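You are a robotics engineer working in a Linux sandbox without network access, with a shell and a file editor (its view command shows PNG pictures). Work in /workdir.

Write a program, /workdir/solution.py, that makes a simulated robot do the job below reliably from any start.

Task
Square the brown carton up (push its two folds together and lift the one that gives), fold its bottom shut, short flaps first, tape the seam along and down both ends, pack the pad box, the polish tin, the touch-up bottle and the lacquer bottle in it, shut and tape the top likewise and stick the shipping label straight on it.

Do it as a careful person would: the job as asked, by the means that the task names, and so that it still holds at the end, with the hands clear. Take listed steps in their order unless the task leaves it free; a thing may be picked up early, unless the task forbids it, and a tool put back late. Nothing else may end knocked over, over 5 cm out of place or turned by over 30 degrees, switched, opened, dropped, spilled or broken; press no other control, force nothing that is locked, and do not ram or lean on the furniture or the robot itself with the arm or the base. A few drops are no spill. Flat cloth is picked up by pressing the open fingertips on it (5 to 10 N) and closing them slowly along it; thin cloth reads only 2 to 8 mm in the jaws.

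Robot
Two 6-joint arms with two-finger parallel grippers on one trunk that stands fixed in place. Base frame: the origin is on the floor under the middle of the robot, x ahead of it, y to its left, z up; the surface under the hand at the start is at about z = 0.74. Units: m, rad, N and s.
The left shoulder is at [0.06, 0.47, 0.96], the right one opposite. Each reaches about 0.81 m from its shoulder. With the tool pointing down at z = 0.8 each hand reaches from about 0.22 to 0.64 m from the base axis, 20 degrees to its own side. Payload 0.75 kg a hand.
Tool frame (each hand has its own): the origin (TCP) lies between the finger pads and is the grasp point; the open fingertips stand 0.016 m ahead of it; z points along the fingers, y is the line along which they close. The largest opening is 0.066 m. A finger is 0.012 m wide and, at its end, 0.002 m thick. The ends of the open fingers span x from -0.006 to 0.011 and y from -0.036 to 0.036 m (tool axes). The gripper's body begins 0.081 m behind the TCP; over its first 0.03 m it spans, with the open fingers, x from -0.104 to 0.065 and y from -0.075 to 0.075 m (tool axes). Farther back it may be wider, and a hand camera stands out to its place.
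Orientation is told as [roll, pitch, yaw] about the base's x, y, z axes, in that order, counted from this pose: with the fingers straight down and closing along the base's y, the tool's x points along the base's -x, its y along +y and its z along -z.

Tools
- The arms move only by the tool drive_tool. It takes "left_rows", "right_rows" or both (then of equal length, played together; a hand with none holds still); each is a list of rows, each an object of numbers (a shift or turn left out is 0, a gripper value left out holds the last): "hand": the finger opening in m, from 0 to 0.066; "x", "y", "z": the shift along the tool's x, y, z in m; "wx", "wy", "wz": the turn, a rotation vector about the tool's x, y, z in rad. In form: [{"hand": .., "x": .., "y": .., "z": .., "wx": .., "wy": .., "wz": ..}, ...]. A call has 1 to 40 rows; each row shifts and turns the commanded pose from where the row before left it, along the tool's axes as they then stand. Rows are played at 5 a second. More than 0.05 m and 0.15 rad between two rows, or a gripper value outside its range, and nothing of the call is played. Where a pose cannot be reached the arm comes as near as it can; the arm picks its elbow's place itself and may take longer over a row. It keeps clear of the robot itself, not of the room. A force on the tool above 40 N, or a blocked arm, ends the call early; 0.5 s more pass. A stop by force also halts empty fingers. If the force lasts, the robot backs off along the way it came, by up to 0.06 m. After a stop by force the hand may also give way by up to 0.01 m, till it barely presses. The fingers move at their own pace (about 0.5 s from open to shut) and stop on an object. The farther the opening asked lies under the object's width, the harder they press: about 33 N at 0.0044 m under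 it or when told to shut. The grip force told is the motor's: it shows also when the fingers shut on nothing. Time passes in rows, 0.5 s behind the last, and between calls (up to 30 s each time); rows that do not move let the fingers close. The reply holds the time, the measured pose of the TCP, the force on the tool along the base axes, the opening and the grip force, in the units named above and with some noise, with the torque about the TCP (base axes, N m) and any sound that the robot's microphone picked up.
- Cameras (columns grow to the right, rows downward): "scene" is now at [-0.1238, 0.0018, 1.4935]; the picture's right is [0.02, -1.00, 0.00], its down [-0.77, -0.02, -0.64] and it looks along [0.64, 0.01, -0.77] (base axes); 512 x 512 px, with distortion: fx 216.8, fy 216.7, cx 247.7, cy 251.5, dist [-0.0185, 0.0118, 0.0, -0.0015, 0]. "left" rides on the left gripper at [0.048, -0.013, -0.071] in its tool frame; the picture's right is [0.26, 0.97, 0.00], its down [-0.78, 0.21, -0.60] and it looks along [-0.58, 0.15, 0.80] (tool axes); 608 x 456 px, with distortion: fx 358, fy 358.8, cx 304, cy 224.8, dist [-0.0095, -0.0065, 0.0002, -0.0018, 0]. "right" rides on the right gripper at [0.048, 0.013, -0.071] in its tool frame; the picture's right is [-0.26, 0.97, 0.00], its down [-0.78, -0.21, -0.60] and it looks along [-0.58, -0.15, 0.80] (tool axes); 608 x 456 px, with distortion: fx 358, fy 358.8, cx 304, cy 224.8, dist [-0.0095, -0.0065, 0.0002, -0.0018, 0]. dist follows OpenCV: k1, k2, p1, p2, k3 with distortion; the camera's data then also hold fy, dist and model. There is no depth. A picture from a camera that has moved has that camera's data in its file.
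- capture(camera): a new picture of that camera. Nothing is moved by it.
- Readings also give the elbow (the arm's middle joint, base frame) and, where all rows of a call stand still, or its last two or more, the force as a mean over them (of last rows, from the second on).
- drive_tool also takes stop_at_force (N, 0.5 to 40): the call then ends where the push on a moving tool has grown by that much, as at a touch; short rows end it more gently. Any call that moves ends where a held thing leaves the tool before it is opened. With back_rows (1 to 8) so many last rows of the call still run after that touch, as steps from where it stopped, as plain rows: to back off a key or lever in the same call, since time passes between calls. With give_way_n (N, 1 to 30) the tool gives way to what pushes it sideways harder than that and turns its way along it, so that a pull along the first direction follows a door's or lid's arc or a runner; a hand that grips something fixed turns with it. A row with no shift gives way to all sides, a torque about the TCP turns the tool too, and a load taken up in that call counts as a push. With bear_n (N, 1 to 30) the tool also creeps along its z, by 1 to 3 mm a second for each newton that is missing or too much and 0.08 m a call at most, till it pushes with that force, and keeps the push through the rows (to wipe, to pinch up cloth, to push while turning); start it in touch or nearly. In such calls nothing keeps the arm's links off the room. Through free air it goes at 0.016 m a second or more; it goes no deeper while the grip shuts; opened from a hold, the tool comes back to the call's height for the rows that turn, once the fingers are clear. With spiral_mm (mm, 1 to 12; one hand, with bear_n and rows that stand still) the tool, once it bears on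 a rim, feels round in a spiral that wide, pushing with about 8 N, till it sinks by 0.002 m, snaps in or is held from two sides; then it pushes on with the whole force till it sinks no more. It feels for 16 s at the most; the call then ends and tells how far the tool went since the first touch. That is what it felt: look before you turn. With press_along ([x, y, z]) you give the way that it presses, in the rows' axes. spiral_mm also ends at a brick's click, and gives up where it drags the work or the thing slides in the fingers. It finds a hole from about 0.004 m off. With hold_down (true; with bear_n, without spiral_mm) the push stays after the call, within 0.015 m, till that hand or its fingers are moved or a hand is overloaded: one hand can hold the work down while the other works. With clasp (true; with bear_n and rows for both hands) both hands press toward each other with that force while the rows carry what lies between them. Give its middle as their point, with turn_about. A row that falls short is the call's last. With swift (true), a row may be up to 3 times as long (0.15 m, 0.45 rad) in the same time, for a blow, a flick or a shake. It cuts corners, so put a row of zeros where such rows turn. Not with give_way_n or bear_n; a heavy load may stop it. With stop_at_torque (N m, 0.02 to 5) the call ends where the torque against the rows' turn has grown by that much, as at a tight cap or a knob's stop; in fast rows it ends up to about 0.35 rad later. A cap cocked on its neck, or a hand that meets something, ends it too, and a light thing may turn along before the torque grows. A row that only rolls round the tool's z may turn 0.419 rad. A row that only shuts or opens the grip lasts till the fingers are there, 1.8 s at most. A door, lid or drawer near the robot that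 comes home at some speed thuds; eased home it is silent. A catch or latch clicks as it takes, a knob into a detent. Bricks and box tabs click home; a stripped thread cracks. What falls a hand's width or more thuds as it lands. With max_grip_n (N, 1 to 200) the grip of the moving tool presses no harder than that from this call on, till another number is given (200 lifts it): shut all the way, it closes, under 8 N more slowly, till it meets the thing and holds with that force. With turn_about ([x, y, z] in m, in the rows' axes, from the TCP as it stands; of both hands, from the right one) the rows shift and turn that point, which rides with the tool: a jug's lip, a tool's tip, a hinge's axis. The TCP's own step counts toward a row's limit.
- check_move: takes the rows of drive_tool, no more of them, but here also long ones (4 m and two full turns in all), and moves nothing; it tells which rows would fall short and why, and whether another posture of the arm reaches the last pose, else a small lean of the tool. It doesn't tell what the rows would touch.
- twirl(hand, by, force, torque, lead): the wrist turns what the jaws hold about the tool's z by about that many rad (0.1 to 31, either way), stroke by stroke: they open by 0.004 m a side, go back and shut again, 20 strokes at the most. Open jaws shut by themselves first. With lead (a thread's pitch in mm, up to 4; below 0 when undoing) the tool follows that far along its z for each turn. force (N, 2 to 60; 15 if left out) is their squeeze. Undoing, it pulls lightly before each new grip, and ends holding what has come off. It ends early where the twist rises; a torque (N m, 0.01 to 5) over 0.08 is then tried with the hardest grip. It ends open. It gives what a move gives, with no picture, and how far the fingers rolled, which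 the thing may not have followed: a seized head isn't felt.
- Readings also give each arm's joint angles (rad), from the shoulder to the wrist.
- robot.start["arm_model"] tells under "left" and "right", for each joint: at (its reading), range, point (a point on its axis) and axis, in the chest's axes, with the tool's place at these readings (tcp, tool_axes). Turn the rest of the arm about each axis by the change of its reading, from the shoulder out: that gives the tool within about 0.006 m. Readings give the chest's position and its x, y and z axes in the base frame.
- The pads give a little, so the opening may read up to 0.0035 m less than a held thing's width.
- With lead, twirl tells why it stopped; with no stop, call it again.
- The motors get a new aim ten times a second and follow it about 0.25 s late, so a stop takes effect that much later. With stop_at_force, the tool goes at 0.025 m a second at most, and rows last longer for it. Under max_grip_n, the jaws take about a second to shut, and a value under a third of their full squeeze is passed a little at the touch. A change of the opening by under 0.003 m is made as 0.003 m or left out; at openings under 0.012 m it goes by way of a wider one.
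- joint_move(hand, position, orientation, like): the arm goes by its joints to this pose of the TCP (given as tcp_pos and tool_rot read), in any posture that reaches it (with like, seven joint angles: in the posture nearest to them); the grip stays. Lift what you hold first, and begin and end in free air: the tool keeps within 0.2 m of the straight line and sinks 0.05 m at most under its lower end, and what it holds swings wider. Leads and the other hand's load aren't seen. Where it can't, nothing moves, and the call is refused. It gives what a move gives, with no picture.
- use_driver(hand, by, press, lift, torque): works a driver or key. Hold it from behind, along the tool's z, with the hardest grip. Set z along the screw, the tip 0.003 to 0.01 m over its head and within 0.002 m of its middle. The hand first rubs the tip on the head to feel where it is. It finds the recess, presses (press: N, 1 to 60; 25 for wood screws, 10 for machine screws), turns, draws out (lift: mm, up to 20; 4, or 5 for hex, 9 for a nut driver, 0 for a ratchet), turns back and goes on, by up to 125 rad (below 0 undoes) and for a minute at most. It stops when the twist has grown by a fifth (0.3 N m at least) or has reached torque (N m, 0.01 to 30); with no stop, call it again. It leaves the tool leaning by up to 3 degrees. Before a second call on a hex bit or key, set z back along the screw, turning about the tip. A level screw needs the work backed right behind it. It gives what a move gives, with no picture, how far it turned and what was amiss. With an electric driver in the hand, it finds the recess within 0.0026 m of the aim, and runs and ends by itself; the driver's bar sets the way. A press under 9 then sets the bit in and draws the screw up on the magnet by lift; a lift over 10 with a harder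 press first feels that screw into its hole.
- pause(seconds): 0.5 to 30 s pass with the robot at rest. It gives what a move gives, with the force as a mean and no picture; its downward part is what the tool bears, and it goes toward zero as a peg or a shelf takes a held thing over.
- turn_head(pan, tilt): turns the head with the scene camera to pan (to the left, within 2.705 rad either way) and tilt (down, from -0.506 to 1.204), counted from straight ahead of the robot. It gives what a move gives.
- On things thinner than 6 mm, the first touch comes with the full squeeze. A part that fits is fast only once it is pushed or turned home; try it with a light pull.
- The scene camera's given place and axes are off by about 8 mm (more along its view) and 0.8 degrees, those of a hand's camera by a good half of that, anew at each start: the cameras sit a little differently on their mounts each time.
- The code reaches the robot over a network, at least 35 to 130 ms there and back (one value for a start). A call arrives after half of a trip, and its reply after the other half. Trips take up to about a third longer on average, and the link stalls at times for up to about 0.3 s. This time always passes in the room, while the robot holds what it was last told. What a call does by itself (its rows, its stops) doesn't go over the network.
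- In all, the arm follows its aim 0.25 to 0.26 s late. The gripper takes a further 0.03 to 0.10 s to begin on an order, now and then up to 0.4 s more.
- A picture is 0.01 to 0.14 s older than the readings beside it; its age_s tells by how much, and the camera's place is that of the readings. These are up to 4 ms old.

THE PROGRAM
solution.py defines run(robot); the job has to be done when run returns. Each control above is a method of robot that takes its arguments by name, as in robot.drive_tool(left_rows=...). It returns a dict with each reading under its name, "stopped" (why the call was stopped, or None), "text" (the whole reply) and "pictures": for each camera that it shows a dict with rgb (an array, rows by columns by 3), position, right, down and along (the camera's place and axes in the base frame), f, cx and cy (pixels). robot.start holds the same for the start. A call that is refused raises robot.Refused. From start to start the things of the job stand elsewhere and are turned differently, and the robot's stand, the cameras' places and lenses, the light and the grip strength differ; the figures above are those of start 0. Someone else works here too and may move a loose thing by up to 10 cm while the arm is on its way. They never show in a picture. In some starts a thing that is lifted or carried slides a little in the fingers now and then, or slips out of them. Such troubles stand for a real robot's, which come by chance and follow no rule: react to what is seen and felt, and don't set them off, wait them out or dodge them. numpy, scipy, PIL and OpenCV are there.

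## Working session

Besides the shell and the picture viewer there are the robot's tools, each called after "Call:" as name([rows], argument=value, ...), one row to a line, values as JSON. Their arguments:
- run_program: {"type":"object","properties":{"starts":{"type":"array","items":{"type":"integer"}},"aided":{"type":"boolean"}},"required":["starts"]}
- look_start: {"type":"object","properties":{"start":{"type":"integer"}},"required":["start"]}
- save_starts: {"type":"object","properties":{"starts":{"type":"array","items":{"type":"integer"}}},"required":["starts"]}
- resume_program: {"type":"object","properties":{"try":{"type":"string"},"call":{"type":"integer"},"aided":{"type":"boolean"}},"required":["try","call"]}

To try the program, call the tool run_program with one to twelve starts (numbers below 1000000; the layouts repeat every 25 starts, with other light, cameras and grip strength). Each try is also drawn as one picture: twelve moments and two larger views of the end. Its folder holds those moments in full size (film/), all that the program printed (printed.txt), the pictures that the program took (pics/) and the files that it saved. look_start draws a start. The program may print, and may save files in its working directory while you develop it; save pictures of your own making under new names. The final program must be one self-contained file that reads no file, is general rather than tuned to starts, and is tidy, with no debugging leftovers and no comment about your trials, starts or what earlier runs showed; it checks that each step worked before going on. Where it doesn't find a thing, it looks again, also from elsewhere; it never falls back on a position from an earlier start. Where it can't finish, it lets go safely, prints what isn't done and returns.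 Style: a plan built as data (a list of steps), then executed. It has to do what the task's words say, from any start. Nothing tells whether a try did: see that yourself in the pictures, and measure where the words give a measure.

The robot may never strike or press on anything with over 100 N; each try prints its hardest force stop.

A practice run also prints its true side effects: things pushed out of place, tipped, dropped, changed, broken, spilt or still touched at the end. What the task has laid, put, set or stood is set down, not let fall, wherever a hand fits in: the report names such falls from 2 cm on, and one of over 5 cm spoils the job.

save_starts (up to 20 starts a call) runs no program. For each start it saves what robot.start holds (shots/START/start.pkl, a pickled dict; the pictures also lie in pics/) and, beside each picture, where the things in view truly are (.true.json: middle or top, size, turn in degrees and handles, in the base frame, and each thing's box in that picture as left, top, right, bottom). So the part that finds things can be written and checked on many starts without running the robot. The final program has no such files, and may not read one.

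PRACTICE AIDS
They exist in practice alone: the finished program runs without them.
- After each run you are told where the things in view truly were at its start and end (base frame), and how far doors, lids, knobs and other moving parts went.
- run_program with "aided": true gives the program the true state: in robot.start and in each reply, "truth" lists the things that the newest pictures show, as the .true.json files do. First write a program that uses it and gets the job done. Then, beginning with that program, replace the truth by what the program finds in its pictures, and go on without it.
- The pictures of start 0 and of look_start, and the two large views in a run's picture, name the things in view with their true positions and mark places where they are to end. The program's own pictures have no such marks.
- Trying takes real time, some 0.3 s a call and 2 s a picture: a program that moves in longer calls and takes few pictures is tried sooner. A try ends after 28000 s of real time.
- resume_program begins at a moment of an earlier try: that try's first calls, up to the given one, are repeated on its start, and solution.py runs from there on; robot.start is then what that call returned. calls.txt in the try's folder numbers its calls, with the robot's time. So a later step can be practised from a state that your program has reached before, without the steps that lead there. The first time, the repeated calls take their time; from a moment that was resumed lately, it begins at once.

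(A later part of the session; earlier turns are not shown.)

```bash
cd /workdir && cat src/a_base.py src/b_drive.py
```

```text
"""Makes up a flat carton, tapes it, packs it and labels it, with two arms and three cameras.

Lengths are in metres and forces in newtons. Joint angles are in radians, all other angles in degrees.
"""
import itertools
import math
from collections import namedtuple
from functools import partial

import cv2
import numpy as np
from scipy.optimize import least_squares
from scipy.spatial.transform import Rotation

SIDES = ('left', 'right')
OTHER = {'left': 'right', 'right': 'left'}
INWARD = {'left': -1.0, 'right': 1.0}       # the way along y from each arm to the robot's middle
TABLE, DECK = 0.74, 0.83                    # the heights of the table and of the robot's deck
WIDE = 0.066                                # the fingers' largest opening
ZERO = np.zeros(3)
UP = np.array([0.0, 0.0, 1.0])


class Failure(Exception):
    """A step did not do what it was meant to."""


def require(condition, complaint):
    if not condition:
        raise Failure(complaint)


# ---------------------------------------------------------------- geometry

def vec(*values):
    return np.array(values, float)


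def norm(v):
    return float(np.linalg.norm(v))


def unit(v):
    return np.asarray(v, float) / norm(v)


def sin(degrees):
    return math.sin(math.radians(degrees))


def cos(degrees):
    return math.cos(math.radians(degrees))


def heading(azimuth):
    return vec(cos(azimuth), sin(azimuth), 0)


def azimuth_of(v):
    return math.degrees(math.atan2(v[1], v[0]))


def wrap(degrees, period=360):
    return (degrees + period / 2) % period - period / 2


def rot_y(radians):
    c, s = math.cos(radians), math.sin(radians)
    return np.array([[c, 0, s], [0, 1, 0], [-s, 0, c]])


def rot_z(radians):
    c, s = math.cos(radians), math.sin(radians)
    return np.array([[c, -s, 0], [s, c, 0], [0, 0, 1]])


def yawed(degrees):
    return rot_z(math.radians(degrees))


def turn(rotation_vector):
    return cv2.Rodrigues(np.asarray(rotation_vector, float))[0]


def turn_about(axis, degrees):
    return turn(unit(axis) * math.radians(degrees))


def turn_between(first, second):
    """The rotation vector from one set of axes to another, in the first."""
    return Rotation.from_matrix(first.T @ second).as_rotvec()


def axes_from(z, x):
    z = unit(z)
    x = unit(x - z * np.dot(x, z))
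    return np.c_[x, np.cross(z, x), z]


def leaning(toward, lean):
    """Tool axes with the fingers down and pointing `lean` degrees toward a level direction.

    The bulky side of the hand (its -x) faces that direction too.
    """
    return axes_from(toward * sin(lean) - UP * cos(lean), -toward * cos(lean) - UP * sin(lean))


class Frame(namedtuple('Frame', 'p R')):
    """A place and three axes."""

    def at(self, *local):
        return self.p + self.R @ vec(*local)

    def place(self, points):
        return self.p + np.asarray(points, float) @ self.R.T

    def local(self, points):
        return (np.asarray(points, float) - self.p) @ self.R

    def __mul__(self, other):
        return Frame(self.place(other.p), self.R @ other.R)

    def moved(self, shift, angle=0.0):
        """Shifted along the base's axes and turned about the vertical."""
        return Frame(self.p + shift, yawed(angle) @ self.R)

    @property
    def is_upright(self):
        return self.R[2, 2] > 0.9

    @property
    def inverse(self):
        return Frame(self.local(ZERO), self.R.T)

    @property
    def yaw(self):
        return azimuth_of(self.R[:, 0])


def level(x, y, z, yaw):
    return Frame(vec(x, y, z), yawed(yaw))


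Block = namedtuple('Block', 'frame half')


def block(frame, xs, ys, zs):
    """The block that spans these ranges along a frame's axes."""
    span = np.array([xs, ys, zs], float)
    return Block(Frame(frame.place(span.mean(1)), frame.R), np.abs(span[:, 1] - span[:, 0]) / 2)


# ---------------------------------------------------------------- the arms' build

BASE = Frame(ZERO, np.eye(3))
HAND_DOWN = np.diag([-1.0, 1.0, -1.0])
SHOULDER = {'left': vec(0.06, 0.47, 0.96), 'right': vec(0.06, -0.47, 0.96)}
UPPER_ARM, ELBOW_OFFSET, FOREARM, HAND = math.hypot(0.3, 0.06), math.atan2(0.06, 0.3), 0.3, 0.1997
JOINT_LOW = vec(-3.054, -1.815, 0.3, -3.054, -1.8326, -3.054)     # the elbow is kept a little bent
JOINT_HIGH = vec(3.054, 1.2217, 3.1067, 3.054, 2.199, 3.054)
TIP = 0.016                                                     # the fingertips, ahead of the TCP
TIP_BACK, TIP_MIDDLE, TIP_FRONT = -0.005, 0.001, 0.008          # and their span along the tool's x

# How far a joint stays behind its aim: by friction, under the arm's weight, and under a torque.
FRICTION = vec(0.0022, 0.003, 0.006, 0.0035, 0.004, 0.0025)
FRICTION_BY_LOAD = vec(0, 0.0017, 0, 0, 0, 0)
SAG = vec(0, 0.0031, 0.0026, 0.011, 0, 0)
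STIFFNESS = vec(70, 420, 360, 60, 70, 12)

Posture = namedtuple('Posture', 'tool elbow wrist pivots axes')


def leeway(q):
    """How far the joints are from their ends; below zero where they cannot be set so."""
    return -1.0 if q is None else float(min((q - JOINT_LOW).min(), (JOINT_HIGH - q).min()))


class Linkage:
    """An arm's links. Joint angles are those that the motors read.

    Six of its nine errors are what the true angles exceed them by; the other three shift the whole arm.
    """

    def __init__(self, side, errors=np.zeros(9)):
        self.side, self.errors = side, errors

    @property
    def shoulder(self):
        return SHOULDER[self.side] + self.errors[6:]

    def posture(self, q):
        sign, shoulder, q = INWARD[self.side], self.shoulder, q + self.errors[:6]
        base = rot_z(sign * q[0])
        elbow = shoulder + base @ rot_y(q[1] + ELBOW_OFFSET)[:, 2] * UPPER_ARM
        forearm = base @ rot_y(q[1] + q[2]) @ rot_z(sign * q[3])
        wrist = elbow + forearm[:, 2] * FOREARM
        R = forearm @ rot_y(q[4]) @ rot_z(sign * q[5])
        axes = np.array([sign * UP, base[:, 1], base[:, 1], sign * forearm[:, 2], forearm[:, 1], sign * R[:, 2]])
        pivots = np.array([shoulder, shoulder, elbow, wrist, wrist, wrist])
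        return Posture(Frame(wrist + R[:, 2] * HAND, R), elbow, wrist, pivots, axes)

    def choices(self, tool):
        """The joint angles that put the tool there: with the wrist bent either way, or none if it is too far."""
        sign, reach = INWARD[self.side], tool.p - tool.R[:, 2] * HAND - self.shoulder
        bend = (reach @ reach - UPPER_ARM ** 2 - FOREARM ** 2) / (2 * UPPER_ARM * FOREARM)
        if abs(bend) > 1:
            return []
        bend = math.acos(bend)
        swing = math.atan2(reach[1], reach[0])
        slope = math.atan2(math.hypot(*reach[:2]), reach[2])
        slope -= math.atan2(FOREARM * math.sin(bend), UPPER_ARM + FOREARM * math.cos(bend))
        M = (rot_z(swing) @ rot_y(slope + bend)).T @ tool.R
        arm = sign * swing, slope - ELBOW_OFFSET, bend + ELBOW_OFFSET
        return [vec(*arm, sign * math.atan2(way * M[1, 2], way * M[0, 2]), way * math.acos(np.clip(M[2, 2], -1, 1)),
                    sign * math.atan2(way * M[2, 1], -way * M[2, 0])) - self.errors[:6] for way in (1, -1)]

    def most_leeway(self, tool):
        return max(map(leeway, self.choices(tool)), default=-1)

    def joints_near(self, tool, q):
        return min(self.choices(tool), key=lambda choice: np.abs(choice - q).max(), default=None)

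    def trace(self, tools, q):
        """The joint angles for a run of tool poses, going on from q; None where the arm cannot follow."""
        track = []
        for tool in tools:
            before, q = q, self.joints_near(tool, q)
            if leeway(q) <= 0 or np.abs(q - before).max() > 1.2:
                return None
            track.append(q)
        return track

    def best_track(self, tools):
        """The joint angles that suit a run of tool poses best, and their least leeway."""
        def merit(option):
            track, least = option
            return min(least, 0.25) - 0.02 * abs(track[0][3])

        tracks = filter(None, (self.trace(tools, q) for q in self.choices(tools[0])))
        return max(((track, min(map(leeway, track))) for track in tracks), key=merit, default=(None, -1.0))


AS_DRAWN = {side: Linkage(side) for side in SIDES}      # what the robot's own readings and aims go by


def joint_torques(arm_posture, point, force):
    return (np.cross(point - arm_posture.pivots, force) * arm_posture.axes).sum(1)


def weight_torques(arm_posture):
    tool, elbow, wrist, pivots, _ = arm_posture
    links = ((0.8, pivots[0] + (elbow - pivots[0]) * 0.68), (0.32, elbow + (wrist - elbow) * 0.35),
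             (0.41, elbow + (wrist - elbow) * 0.8), (0.12, tool.at(0, 0, -0.155)), (0.6, tool.at(-0.015, 0, -0.095)))
    return sum(joint_torques(arm_posture, middle, -9.81 * mass * UP) * (np.arange(6) <= last)
               for last, (mass, middle) in enumerate(links, 1))


def hand_balls(opening):
    """Balls (x, y, z, radius, in tool axes) that fill out the fingers, the gripper and its cameras."""
    finger = ((0.001, 0.002, 0.008, 0.008), (0.003, 0.005, -0.01, 0.012),
              (0.003, 0.01, -0.035, 0.018), (-0.002, 0.014, -0.065, 0.026))
    balls = [(x, way * (opening / 2 + y), z, radius) for way in (-1, 1) for x, y, z, radius in finger]
    balls += [(0, y, -0.099, 0.026) for y in (-0.056, -0.019, 0.019, 0.056)]
    balls += [(0.046, 0, -0.08, 0.026), (-0.08, 0, -0.106, 0.033), (-0.045, 0, -0.135, 0.03),
              (0, 0, -0.135, 0.04), (0, 0, -0.17, 0.038), (0, 0, -0.2, 0.042)]
    return np.array(balls)


def arm_balls(arm_posture, on_hand):
    """The balls of a whole arm in the base frame; `on_hand` are those that ride with the tool."""
    tool, elbow, wrist, pivots, _ = arm_posture
    shares = np.linspace(0.16, 1, 6)[:, None]
    links = np.r_[wrist + (elbow - wrist) * shares, elbow + (pivots[0] - elbow) * shares[:3]]
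    return np.r_[np.c_[tool.place(on_hand[:, :3]), on_hand[:, 3]], np.c_[links, np.full(len(links), 0.045)]]


def gaps_to_blocks(balls, blocks):
    """For each block, how far the nearest ball is from it."""
    middles, axes, halves = (np.array(part) for part in zip(*((b.frame.p, b.frame.R, b.half) for b in blocks)))
    over = np.abs((balls[None, :, :3] - middles[:, None]) @ axes) - halves[:, None]
    return (np.linalg.norm(np.maximum(over, 0), axis=2) + np.minimum(over.max(2), 0) - balls[:, 3]).min(1)


def gap_between(first, second):
    apart = np.linalg.norm(first[:, None, :3] - second[None, :, :3], axis=2)
    return (apart - first[:, None, 3] - second[None, :, 3]).min()


# ---------------------------------------------------------------- moving the arms

# Where the tool is to be, how its fingers stand (None: as they are) and what it is to push with.
Way = namedtuple('Way', 'p R opening force', defaults=(None, ZERO))

# What a hand holds: the balls that fill it out, its mass and middle, the point that it works with, and how far from
# the shoulder the wrist may go with it. On a straighter arm the elbow's friction would read as an overload.
Load = namedtuple('Load', 'balls mass middle point reach', defaults=(0.0, ZERO, ZERO, 0.598))
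EMPTY = Load(np.zeros((0, 4)))

FIXTURES = [block(BASE, (0, 2), (-2, 2), (TABLE - 0.1, TABLE)),         # the table
            block(BASE, (-0.4, 0.19), (-0.62, 0.62), (0.79, DECK)),     # the robot's deck
            block(BASE, (-0.1, 0.16), (0.37, 0.57), (DECK, 0.92)),      # the arms' feet
            block(BASE, (-0.1, 0.16), (-0.57, -0.37), (DECK, 0.92)),
            block(BASE, (-0.3, -0.06), (-0.08, 0.08), (DECK, 1.6))]     # the head's post
CLEARANCE = 0.025
STRAIGHT = 0.15                 # rows cannot steer a wrist that is bent by less


def fingertips_at(point, R, corner=TIP_MIDDLE, opening=None, force=ZERO):
    return Way(point - R @ vec(corner, 0, TIP), R, opening, force)


def raised(way, height):
    return way._replace(p=way.p + UP * height)


def rows_between(first, second, step):
    """How many rows the move from one way to another takes."""
    return max(norm(second.p - first.p) / step, norm(turn_between(first.R, second.R)) / min(0.12, 8 * step))


def ways_through(side, pose, keys):
    return [pose(side, *key) for a, b in zip(keys, keys[1:]) for key in np.linspace(a, b, 13)]


class Arm(Linkage):
    """One arm: where it is meant to be, and the aim that gets its soft, misread joints there."""

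    def __init__(self, side, reply):
        super().__init__(side)
        self.load = EMPTY
        self.opening = WIDE
        self.restart(reply)

    def restart(self, reply):
        """Takes the arm as it stands; its aim is no longer known exactly."""
        self.aim = self.read_tool(reply)
        self.q = self.read_joints(reply)
        self.slack = np.zeros(6)        # which way each joint last moved
        self.trim = np.zeros(6)
        self.force = ZERO
        self.rows = math.inf            # how many have been played since the aim was last known

    def read_tool(self, reply):
        R = Rotation.from_euler('xyz', reply[self.side + '_tool_rot']).as_matrix() @ HAND_DOWN
        return Frame(vec(*reply[self.side + '_tcp_pos']), R)

    def read_joints(self, reply):
        rough = np.delete(vec(*reply[self.side + '_joint angles']), 2)
        fine = AS_DRAWN[self.side].joints_near(self.read_tool(reply), rough)
        return fine if fine is not None and np.abs(fine - rough).max() < 0.05 else rough

    @property
    def way(self):
        return Way(*self.posture(self.q).tool)

    def balls(self, q=None, opening=None):
        on_hand = np.r_[hand_balls(self.opening if opening is None else opening), self.load.balls]
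        return arm_balls(self.posture(self.q if q is None else q), on_hand)

    def eased(self, way):
        """The way, tilted a little about the point that it works with where the wrist would be out of reach."""
        point, wrist = way.p + way.R @ self.load.point, way.p - way.R[:, 2] * HAND
        axis = np.cross(wrist - point, unit(self.shoulder - wrist))
        tilt = turn(unit(axis) * np.clip((norm(self.shoulder - wrist) - self.load.reach) / norm(axis), 0, 0.15))
        return way._replace(p=point + tilt @ (way.p - point), R=tilt @ way.R)

    def advance(self, q, force):
        """Goes on to the next joint angles and returns the aim for them."""
        now = self.posture(q)
        weight = weight_torques(now)
        friction = FRICTION + FRICTION_BY_LOAD * np.abs(weight)
        self.slack = np.clip(self.slack + 2 * (q - self.q) / friction, -1, 1)
        self.q, self.force = q, force
        torque = joint_torques(now, now.tool.place(self.load.point), force)
        torque += joint_torques(now, now.tool.place(self.load.middle), 9.81 * self.load.mass * UP)
        lead = self.slack * friction - SAG * weight + torque / STIFFNESS + self.trim
        self.aim = AS_DRAWN[self.side].posture(q + lead).tool
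        return self.aim


class Body:
    """Both arms, moved in true coordinates and round the things on the table."""

    def __init__(self, robot):
        self.robot = robot
        self.reply = robot.start
        self.arms = {side: Arm(side, self.reply) for side in SIDES}
        self.things = {}                # name: the blocks that it takes up
        self.sounds = []
        self.at_rest = True
        self.random = np.random.default_rng(0)

    # readings

    def tool(self, side):
        arm = self.arms[side]
        return arm.posture(arm.read_joints(self.reply)).tool

    def miss(self, side):
        """From where the tool is meant to be to where it is."""
        return self.tool(side).p - self.arms[side].way.p

    def opening(self, side):
        return self.reply[side + '_opening']

    def order(self, control, **arguments):
        """Calls one of the robot's controls; a call that is refused, stopped or falls short is a failure."""
        try:
            reply = getattr(self.robot, control)(**arguments)
        except self.robot.Refused as refusal:
            trouble = str(refusal)
        else:
            self.reply, self.at_rest = reply, control == 'pause'
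            for line in reply['text'].splitlines():
                if line.startswith('heard:'):
                    self.sounds += [sound.strip() for sound in line[6:].split(',')]
            trouble = reply['stopped'] or ('out of reach' in reply['text'] and 'a hand fell short')
        if trouble:
            for arm in self.arms.values():
                arm.restart(self.reply)
            raise Failure(trouble)

    # moves that are given row by row

    def play(self, tracks, **options):
        """Plays, for each side, a list of (joint angles, opening, force)."""
        length = max(len(track) for track in tracks.values())
        rows = {side: [] for side in tracks}
        for i in range(length):
            steps = {}
            for side, track in tracks.items():
                arm, (q, opening, force) = self.arms[side], track[min(i, len(track) - 1)]
                before = arm.aim
                after = arm.advance(q, force)
                steps[side] = before.R, after.p - before.p, turn_between(before.R, after.R), opening
            parts = 1 + int(max(max(norm(shift) / 0.048, norm(spin) / 0.145) for _, shift, spin, _ in steps.values()))
            for side, (R, shift, spin, opening) in steps.items():
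                for part in range(parts):
                    values = np.r_[shift @ R @ turn(spin * part / parts), spin] / parts
                    rows[side].append(dict(zip(('x', 'y', 'z', 'wx', 'wy', 'wz'), values.tolist())))
                    if opening is not None:
                        rows[side][-1]['hand'] = self.arms[side].opening = float(opening)
        for side in rows:
            self.arms[side].rows += len(rows[side])
        for first in range(0, len(rows[side]), 40):
            self.order('drive_tool', **{s + '_rows': r[first:first + 40] for s, r in rows.items()}, **options)

    def follow(self, ways, **options):
        """Plays, for each side, a list of ways, one a row."""
        tracks = {}
        for side, track in ways.items():
            joints = self.arms[side].trace(track, self.arms[side].q)
            require(joints, f'the {side} hand cannot reach')
            tracks[side] = [(q, way.opening, way.force) for q, way in zip(joints, track)]
        self.play(tracks, **options)

    def sweep(self, sides, pose, keys, step=0.008):
        """Moves through `pose(side, *key)` as its numbers run evenly from key to key."""
        keys = [vec(*key) for key in keys]
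        between, joints = [], {side: [self.arms[side].q] for side in sides}
        for first, last in zip(keys, keys[1:]):
            count = 1
            for side in sides:
                ways = [self.arms[side].eased(pose(side, *key)) for key in np.linspace(first, last, 13)]
                joints[side] = self.arms[side].trace(ways, joints[side][-1])
                require(joints[side], f'the {side} hand cannot reach')
                count = max(count, sum(rows_between(a, b, step) for a, b in zip(ways, ways[1:])),
                            norm(ways[-1].force - ways[0].force) / 2.5,
                            12 * np.abs(np.diff(joints[side], axis=0)).max() / 0.2)
            between += list(np.linspace(first, last, math.ceil(count - 0.01) + 1)[1:])
        self.follow({side: [self.arms[side].eased(pose(side, *key)) for key in between] for side in sides})

    def glide(self, goals, step=0.02, **options):
        """Moves each side's tool in a straight line to its way."""
        starts = {side: self.arms[side].way._replace(force=self.arms[side].force) for side in goals}
        count = max(max(rows_between(starts[s], goals[s], step), norm(goals[s].force - starts[s].force) / 4, 1)
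                    for s in goals)
        shares = np.linspace(0, 1, math.ceil(count - 0.01) + 1)[1:]
        self.follow({side: [Way(a.p + (b.p - a.p) * k, a.R @ turn(turn_between(a.R, b.R) * k), b.opening,
                                a.force + (b.force - a.force) * k) for k in shares]
                     for side, a, b in ((s, starts[s], goals[s]) for s in goals)}, **options)

    def shift(self, side, by, step=0.02):
        way = self.arms[side].way
        self.glide({side: way._replace(p=way.p + by)}, step)

    def grip(self, side, opening, **options):
        arm = self.arms[side]
        self.play({side: [(arm.q, opening, arm.force)] * 4}, **options)

    def wait(self, seconds):
        self.order('pause', seconds=seconds)

    def settle(self, *sides):
        """Works off what the joints still lack; for hands in free air."""
        for _ in range(3):
            tracks = {}
            for side in sides:
                arm = self.arms[side]
                lack = arm.q - arm.read_joints(self.reply)
                if norm(self.miss(side)) > 0.0012 or np.abs(lack).max() > 0.012:
                    slack = np.where(np.abs(lack) > 0.002, np.sign(lack), arm.slack)
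                    arm.trim = np.clip(arm.trim + lack * (slack * arm.slack > 0), -0.02, 0.02)
                    arm.slack = slack
                    tracks[side] = [(arm.q, None, arm.force)] * 2
            if not tracks:
                return
            self.play(tracks)

    # moves through free air

    def blocks(self, ignore=()):
        return FIXTURES + [b for name, blocks in self.things.items() if name not in ignore for b in blocks]

    def room(self, side, q, opening=None, ignore=()):
        """The gaps from an arm, set so, to all blocks and to the other arm."""
        balls = self.arms[side].balls(q, opening)
        return np.r_[gaps_to_blocks(balls, self.blocks(ignore)), gap_between(balls, self.arms[OTHER[side]].balls())]

    def route(self, side, goal, opening):
        """Joint angles to pass through on a short, free way to `goal`, with the elbow kept bent."""
        arm, start = self.arms[side], self.arms[side].q
        ends = [(self.room(side, q, opening), arm.posture(q).tool.p) for q in (start, goal)]
        lowest = np.r_[JOINT_LOW[:2], min(start[2], goal[2], 1.0), JOINT_LOW[3:]]

        def is_free(a, b):
            for q in np.linspace(a, b, 3 + int(np.abs(b - a).max() / 0.04))[1:-1]:
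                place = arm.posture(q).tool.p
                needed = np.minimum(*(gaps + 0.15 * norm(place - end) for gaps, end in ends)) - 0.004
                if (self.room(side, q, opening) < np.minimum(needed, CLEARANCE)).any():
                    return False
            return True

        def nearby(q, spread):
            tool = arm.posture(q).tool
            moved = tool.p + UP * self.random.uniform(0, 0.2) - tool.R[:, 2] * self.random.uniform(0, 0.06)
            found = arm.joints_near(Frame(moved + self.random.normal(0, spread, 3), tool.R), q)
            usable = leeway(found) > 0.03 and np.abs(found - q).max() < 1.5
            return np.clip(found if usable else q + self.random.normal(0, 4 * spread, 6), lowest, JOINT_HIGH)

        def detours():
            for spread in np.linspace(0.005, 0.15, 600):
                path = [start, nearby(start, spread), nearby((start + goal) / 2, spread), nearby(goal, spread), goal]
                if all(is_free(a, b) for a, b in zip(path, path[1:])):
                    for i in (2, 1, 1):
                        if i + 1 < len(path) and is_free(path[i - 1], path[i + 1]):
                            del path[i]
                    yield path

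        def length(path):
            places = [arm.posture(q).tool.p for a, b in zip(path, path[1:]) for q in np.linspace(a, b, 5)]
            return sum(map(norm, np.diff(places, axis=0)))

        paths = [[start, goal]] if is_free(start, goal) else list(itertools.islice(detours(), 3))
        require(paths, f'no free way for the {side} arm')
        return min(paths, key=length)[1:]

    def jump(self, side, q):
        """Goes a short way by the joints. The aim is given in absolute terms, so rows count from a known pose again."""
        arm = self.arms[side]
        arm.trim = np.zeros(6)
        aim = arm.advance(q, ZERO)
        orientation = Rotation.from_matrix(aim.R @ HAND_DOWN).as_euler('xyz')
        self.order('joint_move', hand=side, position=aim.p.tolist(), orientation=orientation.tolist(),
                   like=np.insert(q, 2, 0).tolist())
        arm.rows = 0

    def anchor(self, *free_sides):
        """Gives an arm its aim anew where that is lost, or where it is free and its rows' errors may have added up."""
        for side, arm in self.arms.items():
            if arm.rows == math.inf or (arm.rows > 250 and side in free_sides):
                self.jump(side, np.clip(arm.q, JOINT_LOW + 0.03, JOINT_HIGH - 0.03))

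    def track_to(self, side, ways, step):
        arm, way = self.arms[side], ways[0]
        ahead, _ = arm.best_track(ways)
        require(ahead, f'the {side} hand cannot reach')
        path = [arm.q] + self.route(side, ahead[0], max(arm.opening, way.opening or 0))
        track = []
        for a, b in zip(path, path[1:]):
            tools = [arm.posture(q).tool for q in np.linspace(a, b, 11)]
            count = max(10 * max(rows_between(u, v, step) for u, v in zip(tools, tools[1:])),
                        np.abs(b - a).max() / 0.15)
            track += [(q, way.opening, ZERO) for q in np.linspace(a, b, 2 + int(count))[1:]]
        return track

    def straight_rows(self, side, track):
        """For each row of a track, whether the wrist is straight at its start or its end."""
        bends = np.abs([self.arms[side].q[4]] + [q[4] for q, _, _ in track])
        return np.minimum(bends[1:], bends[:-1]) < STRAIGHT

    def go_together(self, tracks):
        """Whether both arms can play their tracks at the same time."""
        gaps = [gap_between(*(self.arms[s].balls(t[min(i, len(t) - 1)][0], WIDE) for s, t in tracks.items()))
                for i in range(max(map(len, tracks.values())))]
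        return (min(gaps) >= min(CLEARANCE, gaps[0] - 0.004, gaps[-1] - 0.004)
                and not any(self.straight_rows(side, track).any() for side, track in tracks.items()))

    def travel(self, goals, step=0.035):
        """Takes each side's tool through free air to the first of its ways, in a posture that suits them all."""
        self.anchor(*goals)
        for side in goals:
            self.arms[side].trim = np.zeros(6)
        if len(goals) == 2:
            tracks = {side: self.track_to(side, ways, step) for side, ways in goals.items()}
            if self.go_together(tracks):
                self.play(tracks)
                return
        for side, ways in goals.items():
            track = self.track_to(side, ways, step)
            for straight, group in itertools.groupby(zip(self.straight_rows(side, track), track), lambda pair: pair[0]):
                rows = [row for _, row in group]
                for q, _, _ in reversed(rows[::-5]) if straight else ():
                    self.jump(side, q)
                self.play({side: rows[-1:] if straight else rows})

    def approach(self, sides, pose, *runs):
        """Travels to where these runs of keys begin."""
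        keys = [key for run in runs for key in run]
        self.travel({side: list(map(self.arms[side].eased, ways_through(side, pose, keys))) for side in sides})

    def rest(self, *sides):
        """Takes hands up and to their own side, out of the other's and the head's way."""
        self.travel({side: [Way(vec(0.3, -0.42 * INWARD[side], 1.06), HAND_DOWN)] for side in sides})
```

```bash
cd /workdir && cat src/c_things.py
```

```text
# ---------------------------------------------------------------- what the things look like

LENGTH, WIDTH, HEIGHT, FLAP, CARD = 0.2, 0.14, 0.101, 0.07, 0.003
LABEL_LENGTH, LABEL_WIDTH, LABEL_HEIGHT = 0.09, 0.076, 0.815


def carton_shape(opened, upper=(0, 0, 0, 0), lower=0):
    """The carton about the middle of its upper rim, with x along its long walls.

    Its corners stand at the angle `opened`. The upper flaps, from the one at +x round to the one at -y, are folded in
    by the angles `upper`, and all lower flaps by `lower`.
    """
    long_wall, end_wall = vec(LENGTH, 0, 0), heading(opened) * WIDTH
    corners = [(x * long_wall + y * end_wall) / 2 for x, y in ((1, -1), (1, 1), (-1, 1), (-1, -1), (1, -1))]
    shape = []
    for first, second, angle, drop in zip(corners, corners[1:], upper, (CARD, 0, CARD, 0)):
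        along, width = unit(second - first), norm(second - first)
        wall = Frame(first, np.c_[along, np.cross(UP, along), UP])
        shape += placed(wall, [cuboid('card', (-0.001, width + 0.001), (-CARD, 0), (drop - HEIGHT, -drop))])
        for z, tilt, reach in ((-drop, -angle, 0.0715), (drop - HEIGHT, lower, -0.0715)):
            hinge = wall * Frame(UP * z, turn_about((1, 0, 0), tilt))
            shape += placed(hinge, [cuboid('card', (0.0025, width - 0.0025), (-CARD, 0), (0, reach))])
    return shape


def lying_shape(opened):
    """The carton on its side, about the middle of the wall that it lies on; y points to the left fold."""
    middle = vec(0, -WIDTH / 2 * cos(opened), CARD + WIDTH / 2 * sin(opened))
    axes = np.array([[0, 0, -1], [-1, 0, 0], [0, 1, 0]])
    return placed(Frame(middle - vec(HEIGHT / 2, 0, 0), axes), carton_shape(opened))


def bottle_shape(colour):
    return [drum(colour, ((0, 0.0135), (0.002, 0.0148), (0.0105, 0.0148))),
            drum('dark', ((0.0105, 0.0148), (0.0315, 0.0148))),
            drum(colour, ((0.0315, 0.0148), (0.05, 0.0148), (0.057, 0.0112))),
            drum('dark', ((0.057, 0.0108), (0.073, 0.0108)))]


def gun_shape():
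    """About the roller, with x away from the handle, y toward the roll and z up as the gun lies."""
    handle = [(x, 0.0316 + y, z) for x in (-0.2945, -0.165) for wide, high in ((0.011, 0.0118), (0.0073, 0.0155))
              for y in (-wide, wide) for z in (-high, high)]
    return [Part('red', np.array(handle)), drum('amber', ((-0.024, 0.0546), (0.024, 0.0546)), *ROLL[:2]),
            drum('red', ((0.0235, 0.0378),), *ROLL[:2])]


def overturned_gun_shape():
    """The gun with its plate up, in a level frame about the roller."""
    plate = [(x, y, -0.029) for x, y in ((-0.1805, 0.0163), (-0.1805, 0.0727), (-0.0735, 0.074), (0.012, -0.002))]
    rest = Frame(UP * 0.0035, turn_about((0, 1, 0), -2.7) @ turn_about((1, 0, 0), 180))
    return placed(rest, gun_shape()[:2] + [Part('white', np.array(plate), True)])


def label_shape():
    """About its middle, with x along its length, from the end that stands over the feeder's edge."""
    return [cuboid('paper', (-LABEL_LENGTH / 2, LABEL_LENGTH / 2), (-LABEL_WIDTH / 2, LABEL_WIDTH / 2), (0,))]


# A thing shows as a patch of `colour` and `size` at `spot`. Its frame lies at the height `z`, turned by one of `turns`,
# and it takes up `spans`. A good's frame lies in the middle of its underside, and `fallen` tells how it may lie over.
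Thing = namedtuple('Thing', 'name shape colour spot size z turns spans fallen', defaults=((),))


def upright(name, shape, colour, length, width, height):
    turns, fallen = (0,), [Frame(vec(-height / 2, 0, length / 2), turn_about((0, 1, 0), 90))]
    if length > width:
        turns = range(0, 180, 10)
        fallen.append(Frame(vec(0, height / 2, width / 2), turn_about((1, 0, 0), 90)))
    return Thing(name, shape, colour, UP * 0.6 * height, (length + width) / 2, TABLE, turns,
                 [((-length / 2, length / 2), (-width / 2, width / 2), (0, height))], fallen)


def is_round(thing):
    return len(thing.turns) == 1


ROLL = vec(-0.1047, 0.0597, 0.024)
SLITS = [cuboid('dark', (way * 0.056, way * 0.114), (-0.0427, -0.0373), (0.0113,)) for way in (-1, 1)]
PEEL_BAR = [cuboid('paper', (-0.021, -0.014), (-0.05, 0.05), (0,))]
FLAT = Thing('carton', lying_shape(2) + SLITS, 'card', vec(0, -0.07, 0.01), 0.25, TABLE, range(-60, 61, 5), None)
GUN = Thing('tape gun', gun_shape(), 'red', ROLL, 0.07, TABLE + 0.029, range(-60, 61, 5),
            [((-0.185, 0.013), (-0.013, 0.114), (-0.029, 0.029)), ((-0.296, -0.16), (0.02, 0.043), (-0.029, 0.016))])
DROPPED_GUN = GUN._replace(turns=range(0, 360, 5))
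OVERTURNED_GUN = DROPPED_GUN._replace(shape=overturned_gun_shape(), spot=vec(-0.24, -0.0316, 0),
                                      spans=[(xs, np.negative(ys), zs) for xs, ys, zs in GUN.spans])
LABEL = Thing('label', label_shape() + PEEL_BAR, 'paper', ZERO, 0.08, LABEL_HEIGHT, range(-70, 71, 7),
              [((-0.02, 0.101), (-0.06, 0.06), (TABLE - LABEL_HEIGHT, 0)), ((-0.045, 0), (-0.038, 0.038), (-0.003, 0))])
PAD_BOX = upright('pad box', [cuboid('yellow', (-0.035, 0.035), (-0.021, 0.021), (0, 0.028))], 'yellow',
                  0.07, 0.042, 0.028)
TIN = upright('polish tin', [drum('teal', ((0, 0.0258), (0.0255, 0.0258)))], 'teal', 0.052, 0.052, 0.026)
TOUCH_UP = upright('touch-up bottle', bottle_shape('red'), 'red', 0.03, 0.03, 0.074)
LACQUER = upright('lacquer bottle', bottle_shape('white'), 'white', 0.03, 0.03, 0.074)
GOODS = (PAD_BOX, TIN, TOUCH_UP, LACQUER)
ALL_ROUND = range(0, 360, 12)
FLAT_HEIGHT = 0.012


# ---------------------------------------------------------------- finding things

class Job:
    """The robot, and what it knows of the things on the table."""

    def __init__(self, robot):
        self.body = Body(robot)
        self.eyes = Eyes(self.body)
        self.attempt = 0                # how often the step in hand has been tried before
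        self.places = {}                # name: the frame in which a loose thing was last seen or set down
        self.sure = set()               # the names of those that are taken to be there still
        self.held = {}                  # side: the thing in that hand, and the tool in the thing's frame
        self.gun_home = None            # where the tape gun is to go back to
        self.pinch = None               # the pitch and skew with which the label is held
        self.table_errors = dict.fromkeys(SIDES, 0.0)       # how much too high each hand finds the table beside it
        self.carton = None              # the carton's frame
        self.shape = None               # its shape as last seen
        self.stands = False
        self.opened = 2                 # the angle of its corners
        self.flaps = vec(0, 0, 0, 0)    # how far its upper flaps are folded in
        self.lower = 0                  # and its lower ones

    def note(self, thing, frame):
        self.places[thing.name] = frame
        self.sure.add(thing.name)
        self.body.things[thing.name] = [block(frame, *span) for span in thing.spans]

    def note_backdrop(self, x):
        """Nothing is known of what stands beyond the things of the job, so the arms keep out of there."""
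        foot = Frame(vec(x, 0, TABLE), turn_about((0, 1, 0), 22))
        self.body.things['backdrop'] = [block(foot, (0, 0.3), (-1, 1), (0, 0.3))]

    def is_on_carton(self, point):
        """Whether a good at this place stands on the carton while that is still flat."""
        ball = vec(*point[:2], TABLE, 0.001)
        return self.opened == 2 and gaps_to_blocks(ball[None], self.body.things['carton']).min() < 0

    def footing(self, thing, point):
        """A level frame at this place, at the height that the thing has there."""
        return level(*point[:2], thing.z + FLAT_HEIGHT * (thing in GOODS and self.is_on_carton(point)), 0)


def hunt(job, thing, views):
    """The places where the views may show a thing, the likeliest first.

    Round things are tried all over the table, the others round the patches of their colour, and so are fallen goods.
    """
    def is_free(point, margin):
        return (0.2 < point[0] < 0.8 and -0.95 < point[1] < 0.8
                and not (taken and gaps_to_blocks(np.r_[point, margin][None], taken).min() < 0))

    def patches(colour, size, height, count):
        each_view = ([p for p in blobs(view, colour, size, thing.z + height) if is_free(p, 0)] for view in views)
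        return [p for some in each_view for p in some[:count]]

    def tried(rest, seeds, radius, turns):
        shape, step = placed(rest, thing.shape), 0.002 + 0.03 * thing.size
        results = (seek(views, shape, job.footing(thing, seed), radius, step, turns) for seed in seeds)
        return [(score, frame * rest) for score, frame in results]

    passable = {thing.name, 'backdrop', 'unknown'}
    if job.opened == 2 and thing.name in job.places:
        passable.add('carton')
    taken = [b for name, blocks in job.body.things.items() if name not in passable for b in blocks]
    if is_round(thing):
        seeds = itertools.product(np.arange(0.23, 0.8, 0.06), np.arange(-0.93, 0.76, 0.06))
        options = tried(BASE, seeds, 0.032, thing.turns)
    else:
        seeds = patches(thing.colour, thing.size, thing.spot[2], 4)
        options = tried(Frame(-thing.spot * (1, 1, 0), np.eye(3)), seeds, 0.012 + 0.3 * thing.size, thing.turns)
    for rest in thing.fallen if thing.name in job.places else ():
        colours = dict.fromkeys(part.colour for part in thing.shape)
        seeds = [p for colour in colours for p in patches(colour, 0.7 * thing.size, rest.p[2], 3 * len(colours))]
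        options += tried(rest, seeds, 0.036, ALL_ROUND)
    found = []
    for score, frame in sorted(options, key=lambda option: -option[0]):
        spot = frame.at(*thing.spot)
        if score > 0.2 and is_free(spot, 0.008) and all(norm(spot - f.at(*thing.spot)) > 0.028 for f in found):
            found.append(frame)
    return found


def sighting(thing, views, guess, radius, turns):
    """How well the views bear a thing out at a guess or within `radius` of it, and its place there."""
    def fitted(near):
        result = fit(views, lambda v: (placed(near.moved(v[:3], v[3]), shape), frames_of(views)),
                     np.zeros(4), (0.006, 0.006, 0.002, 8 if has_yaw else 0.01), (0.006, 0.003, 0.002))
        x, y, _, angle = result.values
        return result.support * (result.seen > 25), near.moved((x, y, 0), angle) * centring

    centring, has_yaw = Frame(-thing.spot, np.eye(3)), not (is_round(thing) and guess.is_upright)
    shape, centre = placed(centring, thing.shape), guess * centring.inverse
    _, best = seek(views, shape, centre, radius, max(radius / 12, 0.002), turns if has_yaw else (0,))
    return max(fitted(centre), fitted(best), key=lambda option: option[0])


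def surest(*sightings):
    support, frame = max(sightings, key=lambda option: option[0])
    return frame if support > 0.45 else None


def measure(thing, views, guess, radius, turns=(0,)):
    """A thing's place near a guess, if the views bear it out; else None."""
    return surest(sighting(thing, views, guess, radius, turns))


def measure_good(good, views, footing, radius):
    """A good's place near this footing, whether it stands or has fallen over; or None."""
    standing = sighting(good, views, footing, radius, good.turns)
    rests = good.fallen if standing[0] < 0.8 else ()
    return surest(standing, *(sighting(good, views, footing * rest, radius, ALL_ROUND) for rest in rests))


def views_of(job, spot, distance):
    """Two pictures of a place, from either side, by the hand that is nearer to it."""
    side = 'left' if spot[1] > 0 else 'right'
    outward = unit((spot - SHOULDER[side]) * (1, 1, 0))
    if abs(job.body.arms[OTHER[side]].way.p[1] - spot[1]) < 0.3:
        job.body.rest(OTHER[side])
    return [job.eyes.peer(side, spot, yawed(angle) @ outward * 0.7 - UP, distance) for angle in (-35, 35)]


def inspect(job, thing, guess):
    """Looks at a supposed place from near by; returns the thing's place, or None."""
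    spot = guess.at(*thing.spot)
    views = views_of(job, spot, 0.2 + thing.size)
    if thing in GOODS:
        return measure_good(thing, views, job.footing(thing, spot), 0.035)
    return measure(thing, views, guess, 0.035, range(-21, 22, 3))


def overviews(job):
    """Ever new pictures of the table, from the head and from both hands."""
    eyes = job.eyes
    for x, y in ((0.53, 0.14), (0.45, 0.6), (0.4, 0.3)):
        job.body.rest(*SIDES)
        views = [eyes.snap('scene')]
        eyes.go({side: eyes.near_stance(side, vec(x, -y * sign, TABLE), vec(x - 0.05, 0.3 * sign, -1), 0.45)
                 for side, sign in INWARD.items()})
        yield views + [eyes.snap(side) for side in SIDES]


def guesses(job, thing):
    if last := job.places.get(thing.name):
        yield last
        yield from hunt(job, thing, views_of(job, last.at(*thing.spot), 0.38))[:2]
    for views in overviews(job):
        yield from hunt(job, thing, views)[:3]


def locate(job, thing):
    """Makes sure of where a thing is: first where it was last, then wherever something like it shows; else None."""
    job.sure.discard(thing.name)
    for guess in guesses(job, thing):
        if frame := inspect(job, thing, guess):
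            job.note(thing, frame)
            return frame
    return None


def find(job, thing):
    frame = locate(job, thing)
    require(frame, f'the {thing.name} is not to be seen')
    return frame


def is_near(frame, goal, distance, angle):
    return norm((frame.p - goal.p)[:2]) < distance and math.degrees(norm(turn_between(frame.R, goal.R))) < angle


def confirm(job, thing, side):
    """A last look from the hand that is about to take a thing, or has just left it."""
    job.sure.discard(thing.name)
    last = job.places[thing.name]
    frame = measure(thing, [job.eyes.snap(side)], last, 0.04, range(-18, 19, 6))
    require(frame and is_near(frame, last, 0.012, 10), f'the {thing.name} is not where it was')
    job.note(thing, frame)
    return frame


def forget_held(job, side):
    """Takes a hand to be empty; what it held may lie anywhere under it."""
    thing, hold = job.held.pop(side)
    job.body.arms[side].load = EMPTY
    if thing in GOODS:
        job.places[thing.name] = job.footing(thing, (job.body.tool(side) * hold.inverse).p)
    if thing is not LABEL:
        job.note(thing, job.places[thing.name])
    job.sure.discard(thing.name)


def watch(job, target):
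    """Pictures of the carton from the head and from both hands."""
    eyes = job.eyes
    eyes.go({side: eyes.near_stance(side, target, vec(0.35, 0.7 * INWARD[side], -1), 0.36) for side in SIDES})
    return [eyes.snap(camera) for camera in ('scene', *SIDES)]


def look_at_carton(job, shape_for, guesses, spread):
    """Measures the carton's place and the numbers that `shape_for` takes, which it returns.

    It goes by the first of the guesses at them, and tries the others and a wider search only where that fails.
    """
    def attempt(values, radius, turns):
        _, near = seek(views, shape_for(*values), frame, radius, max(radius / 12, 0.004), turns)
        result = fit(views, lambda v: (placed(near * level(*v[:2], 0, v[2]), shape_for(*v[3:])), frames_of(views)),
                     (0, 0, 0, *values), (0.01, 0.01, 6, *spread), (0.025, 0.015, 0.008, 0.004, 0.003))
        return result, near * level(*result.values[:2], 0, result.values[2])

    frame, guess = job.carton, guesses[0]
    for _ in range(3):
        views = watch(job, frame.place(corners_of(shape_for(*guess)).mean(0)))
        fits = [attempt(guess, 0.02, range(-12, 13, 4))]
        if fits[0][0].support < 0.77:
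            fits += [attempt(other, 0.13, range(-48, 49, 6)) for other in guesses]
        best, found = max(fits, key=lambda option: (option[0].support - 0.45) * option[0].seen)
        moved, frame, guess = norm(found.p - frame.p), found, best.values[3:]
        if best.support > 0.55 and moved < 0.04:
            job.carton, job.shape = frame, shape_for(*guess)
            return guess
    raise Failure('the carton is not as it should be')


def confirm_carton(job, *sides):
    """Makes sure, by the head's camera and those of these hands, that the carton has stayed where it was."""
    views = [job.eyes.snap(camera) for camera in ('scene', *sides) if camera not in job.held]
    result = fit(views, lambda v: (placed(job.carton * level(*v[:2], 0, v[2]), job.shape), frames_of(views)),
                 ZERO, (0.01, 0.01, 5), (0.015, 0.008, 0.004))
    require(result.support > 0.35 and norm(result.values * (1, 1, 0.002)) < 0.012, 'the carton has been moved')


def approach_carton(job, pose, *runs, sides=SIDES):
    """Brings the hands to where these runs of keys begin."""
    job.body.approach(sides, pose, *runs)
    confirm_carton(job, *sides)


# A place for the carton. It gives way to the right, by up to `give`, till the ball `elbow_room` in its frame is free.
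Site = namedtuple('Site', 'frame elbow_room give')


def place_at(job, site):
    others = job.body.things.get(GUN.name, []) + job.body.things[LABEL.name]
    for shift in np.arange(0, site.give, 0.005):
        frame = Frame(site.frame.p - (0, shift, 0), site.frame.R)
        if gaps_to_blocks(np.r_[frame.at(*site.elbow_room[:3]), site.elbow_room[3]][None], others).min() > 0:
            break
    return frame


def find_flat(job):
    for pan, tilt in ((0, 0.9), (0.5, 0.9), (-0.5, 0.9), (0, 0.6)):
        job.body.order('turn_head', pan=pan, tilt=tilt)
        view = job.eyes.snap('scene')
        for guess in hunt(job, FLAT, [view])[:1]:
            return view, guess
    raise Failure('the carton is not to be seen')


def calibrate(job):
    """Finds the flat carton, and learns from it how far the arms' and the cameras' readings are off."""
    body, eyes = job.body, job.eyes
    body.things['unknown'] = [block(BASE, (0.1, 1), (-1, 1), (TABLE, TABLE + 0.08))]
    body.rest(*SIDES)
    view, guess = find_flat(job)
    job.note_backdrop(guess.p[0] + 0.34)
    views = [view]
    for side in SIDES:
        views += eyes.circle(side, guess.at(*FLAT.spot), 12)
        body.rest(side)
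    frame, support = eyes.calibrate(views, FLAT.shape, guess)
    require(support > 0.7, 'the pictures of the flat carton do not agree')
    job.carton, job.shape = frame, FLAT.shape
    note_lying(job)


def is_calibrated(job):
    return job.carton is not None


def survey(job):
    """Finds all other things: roughly from afar, so that the arms keep clear of them, and then from near by."""
    views = next(overviews(job))
    for thing in (GUN, LABEL, *GOODS):
        for guess in hunt(job, thing, views)[:1]:
            job.note(thing, guess)
    job.sure.clear()
    job.note_backdrop(0.8)
    for thing in (LABEL, GUN, *sorted(GOODS, key=lambda g: -job.places.get(g.name, BASE).p[1])):
        job.note_backdrop(max([job.places.get(LABEL.name, job.carton).p[0] + 0.12]
                              + [job.places[g.name].p[0] + 0.045 for g in GOODS if g.name in job.places]))
        find(job, thing)
    job.gun_home = job.places[GUN.name]
    del job.body.things['unknown']


def has_surveyed(job):
    return 'unknown' not in job.body.things
```

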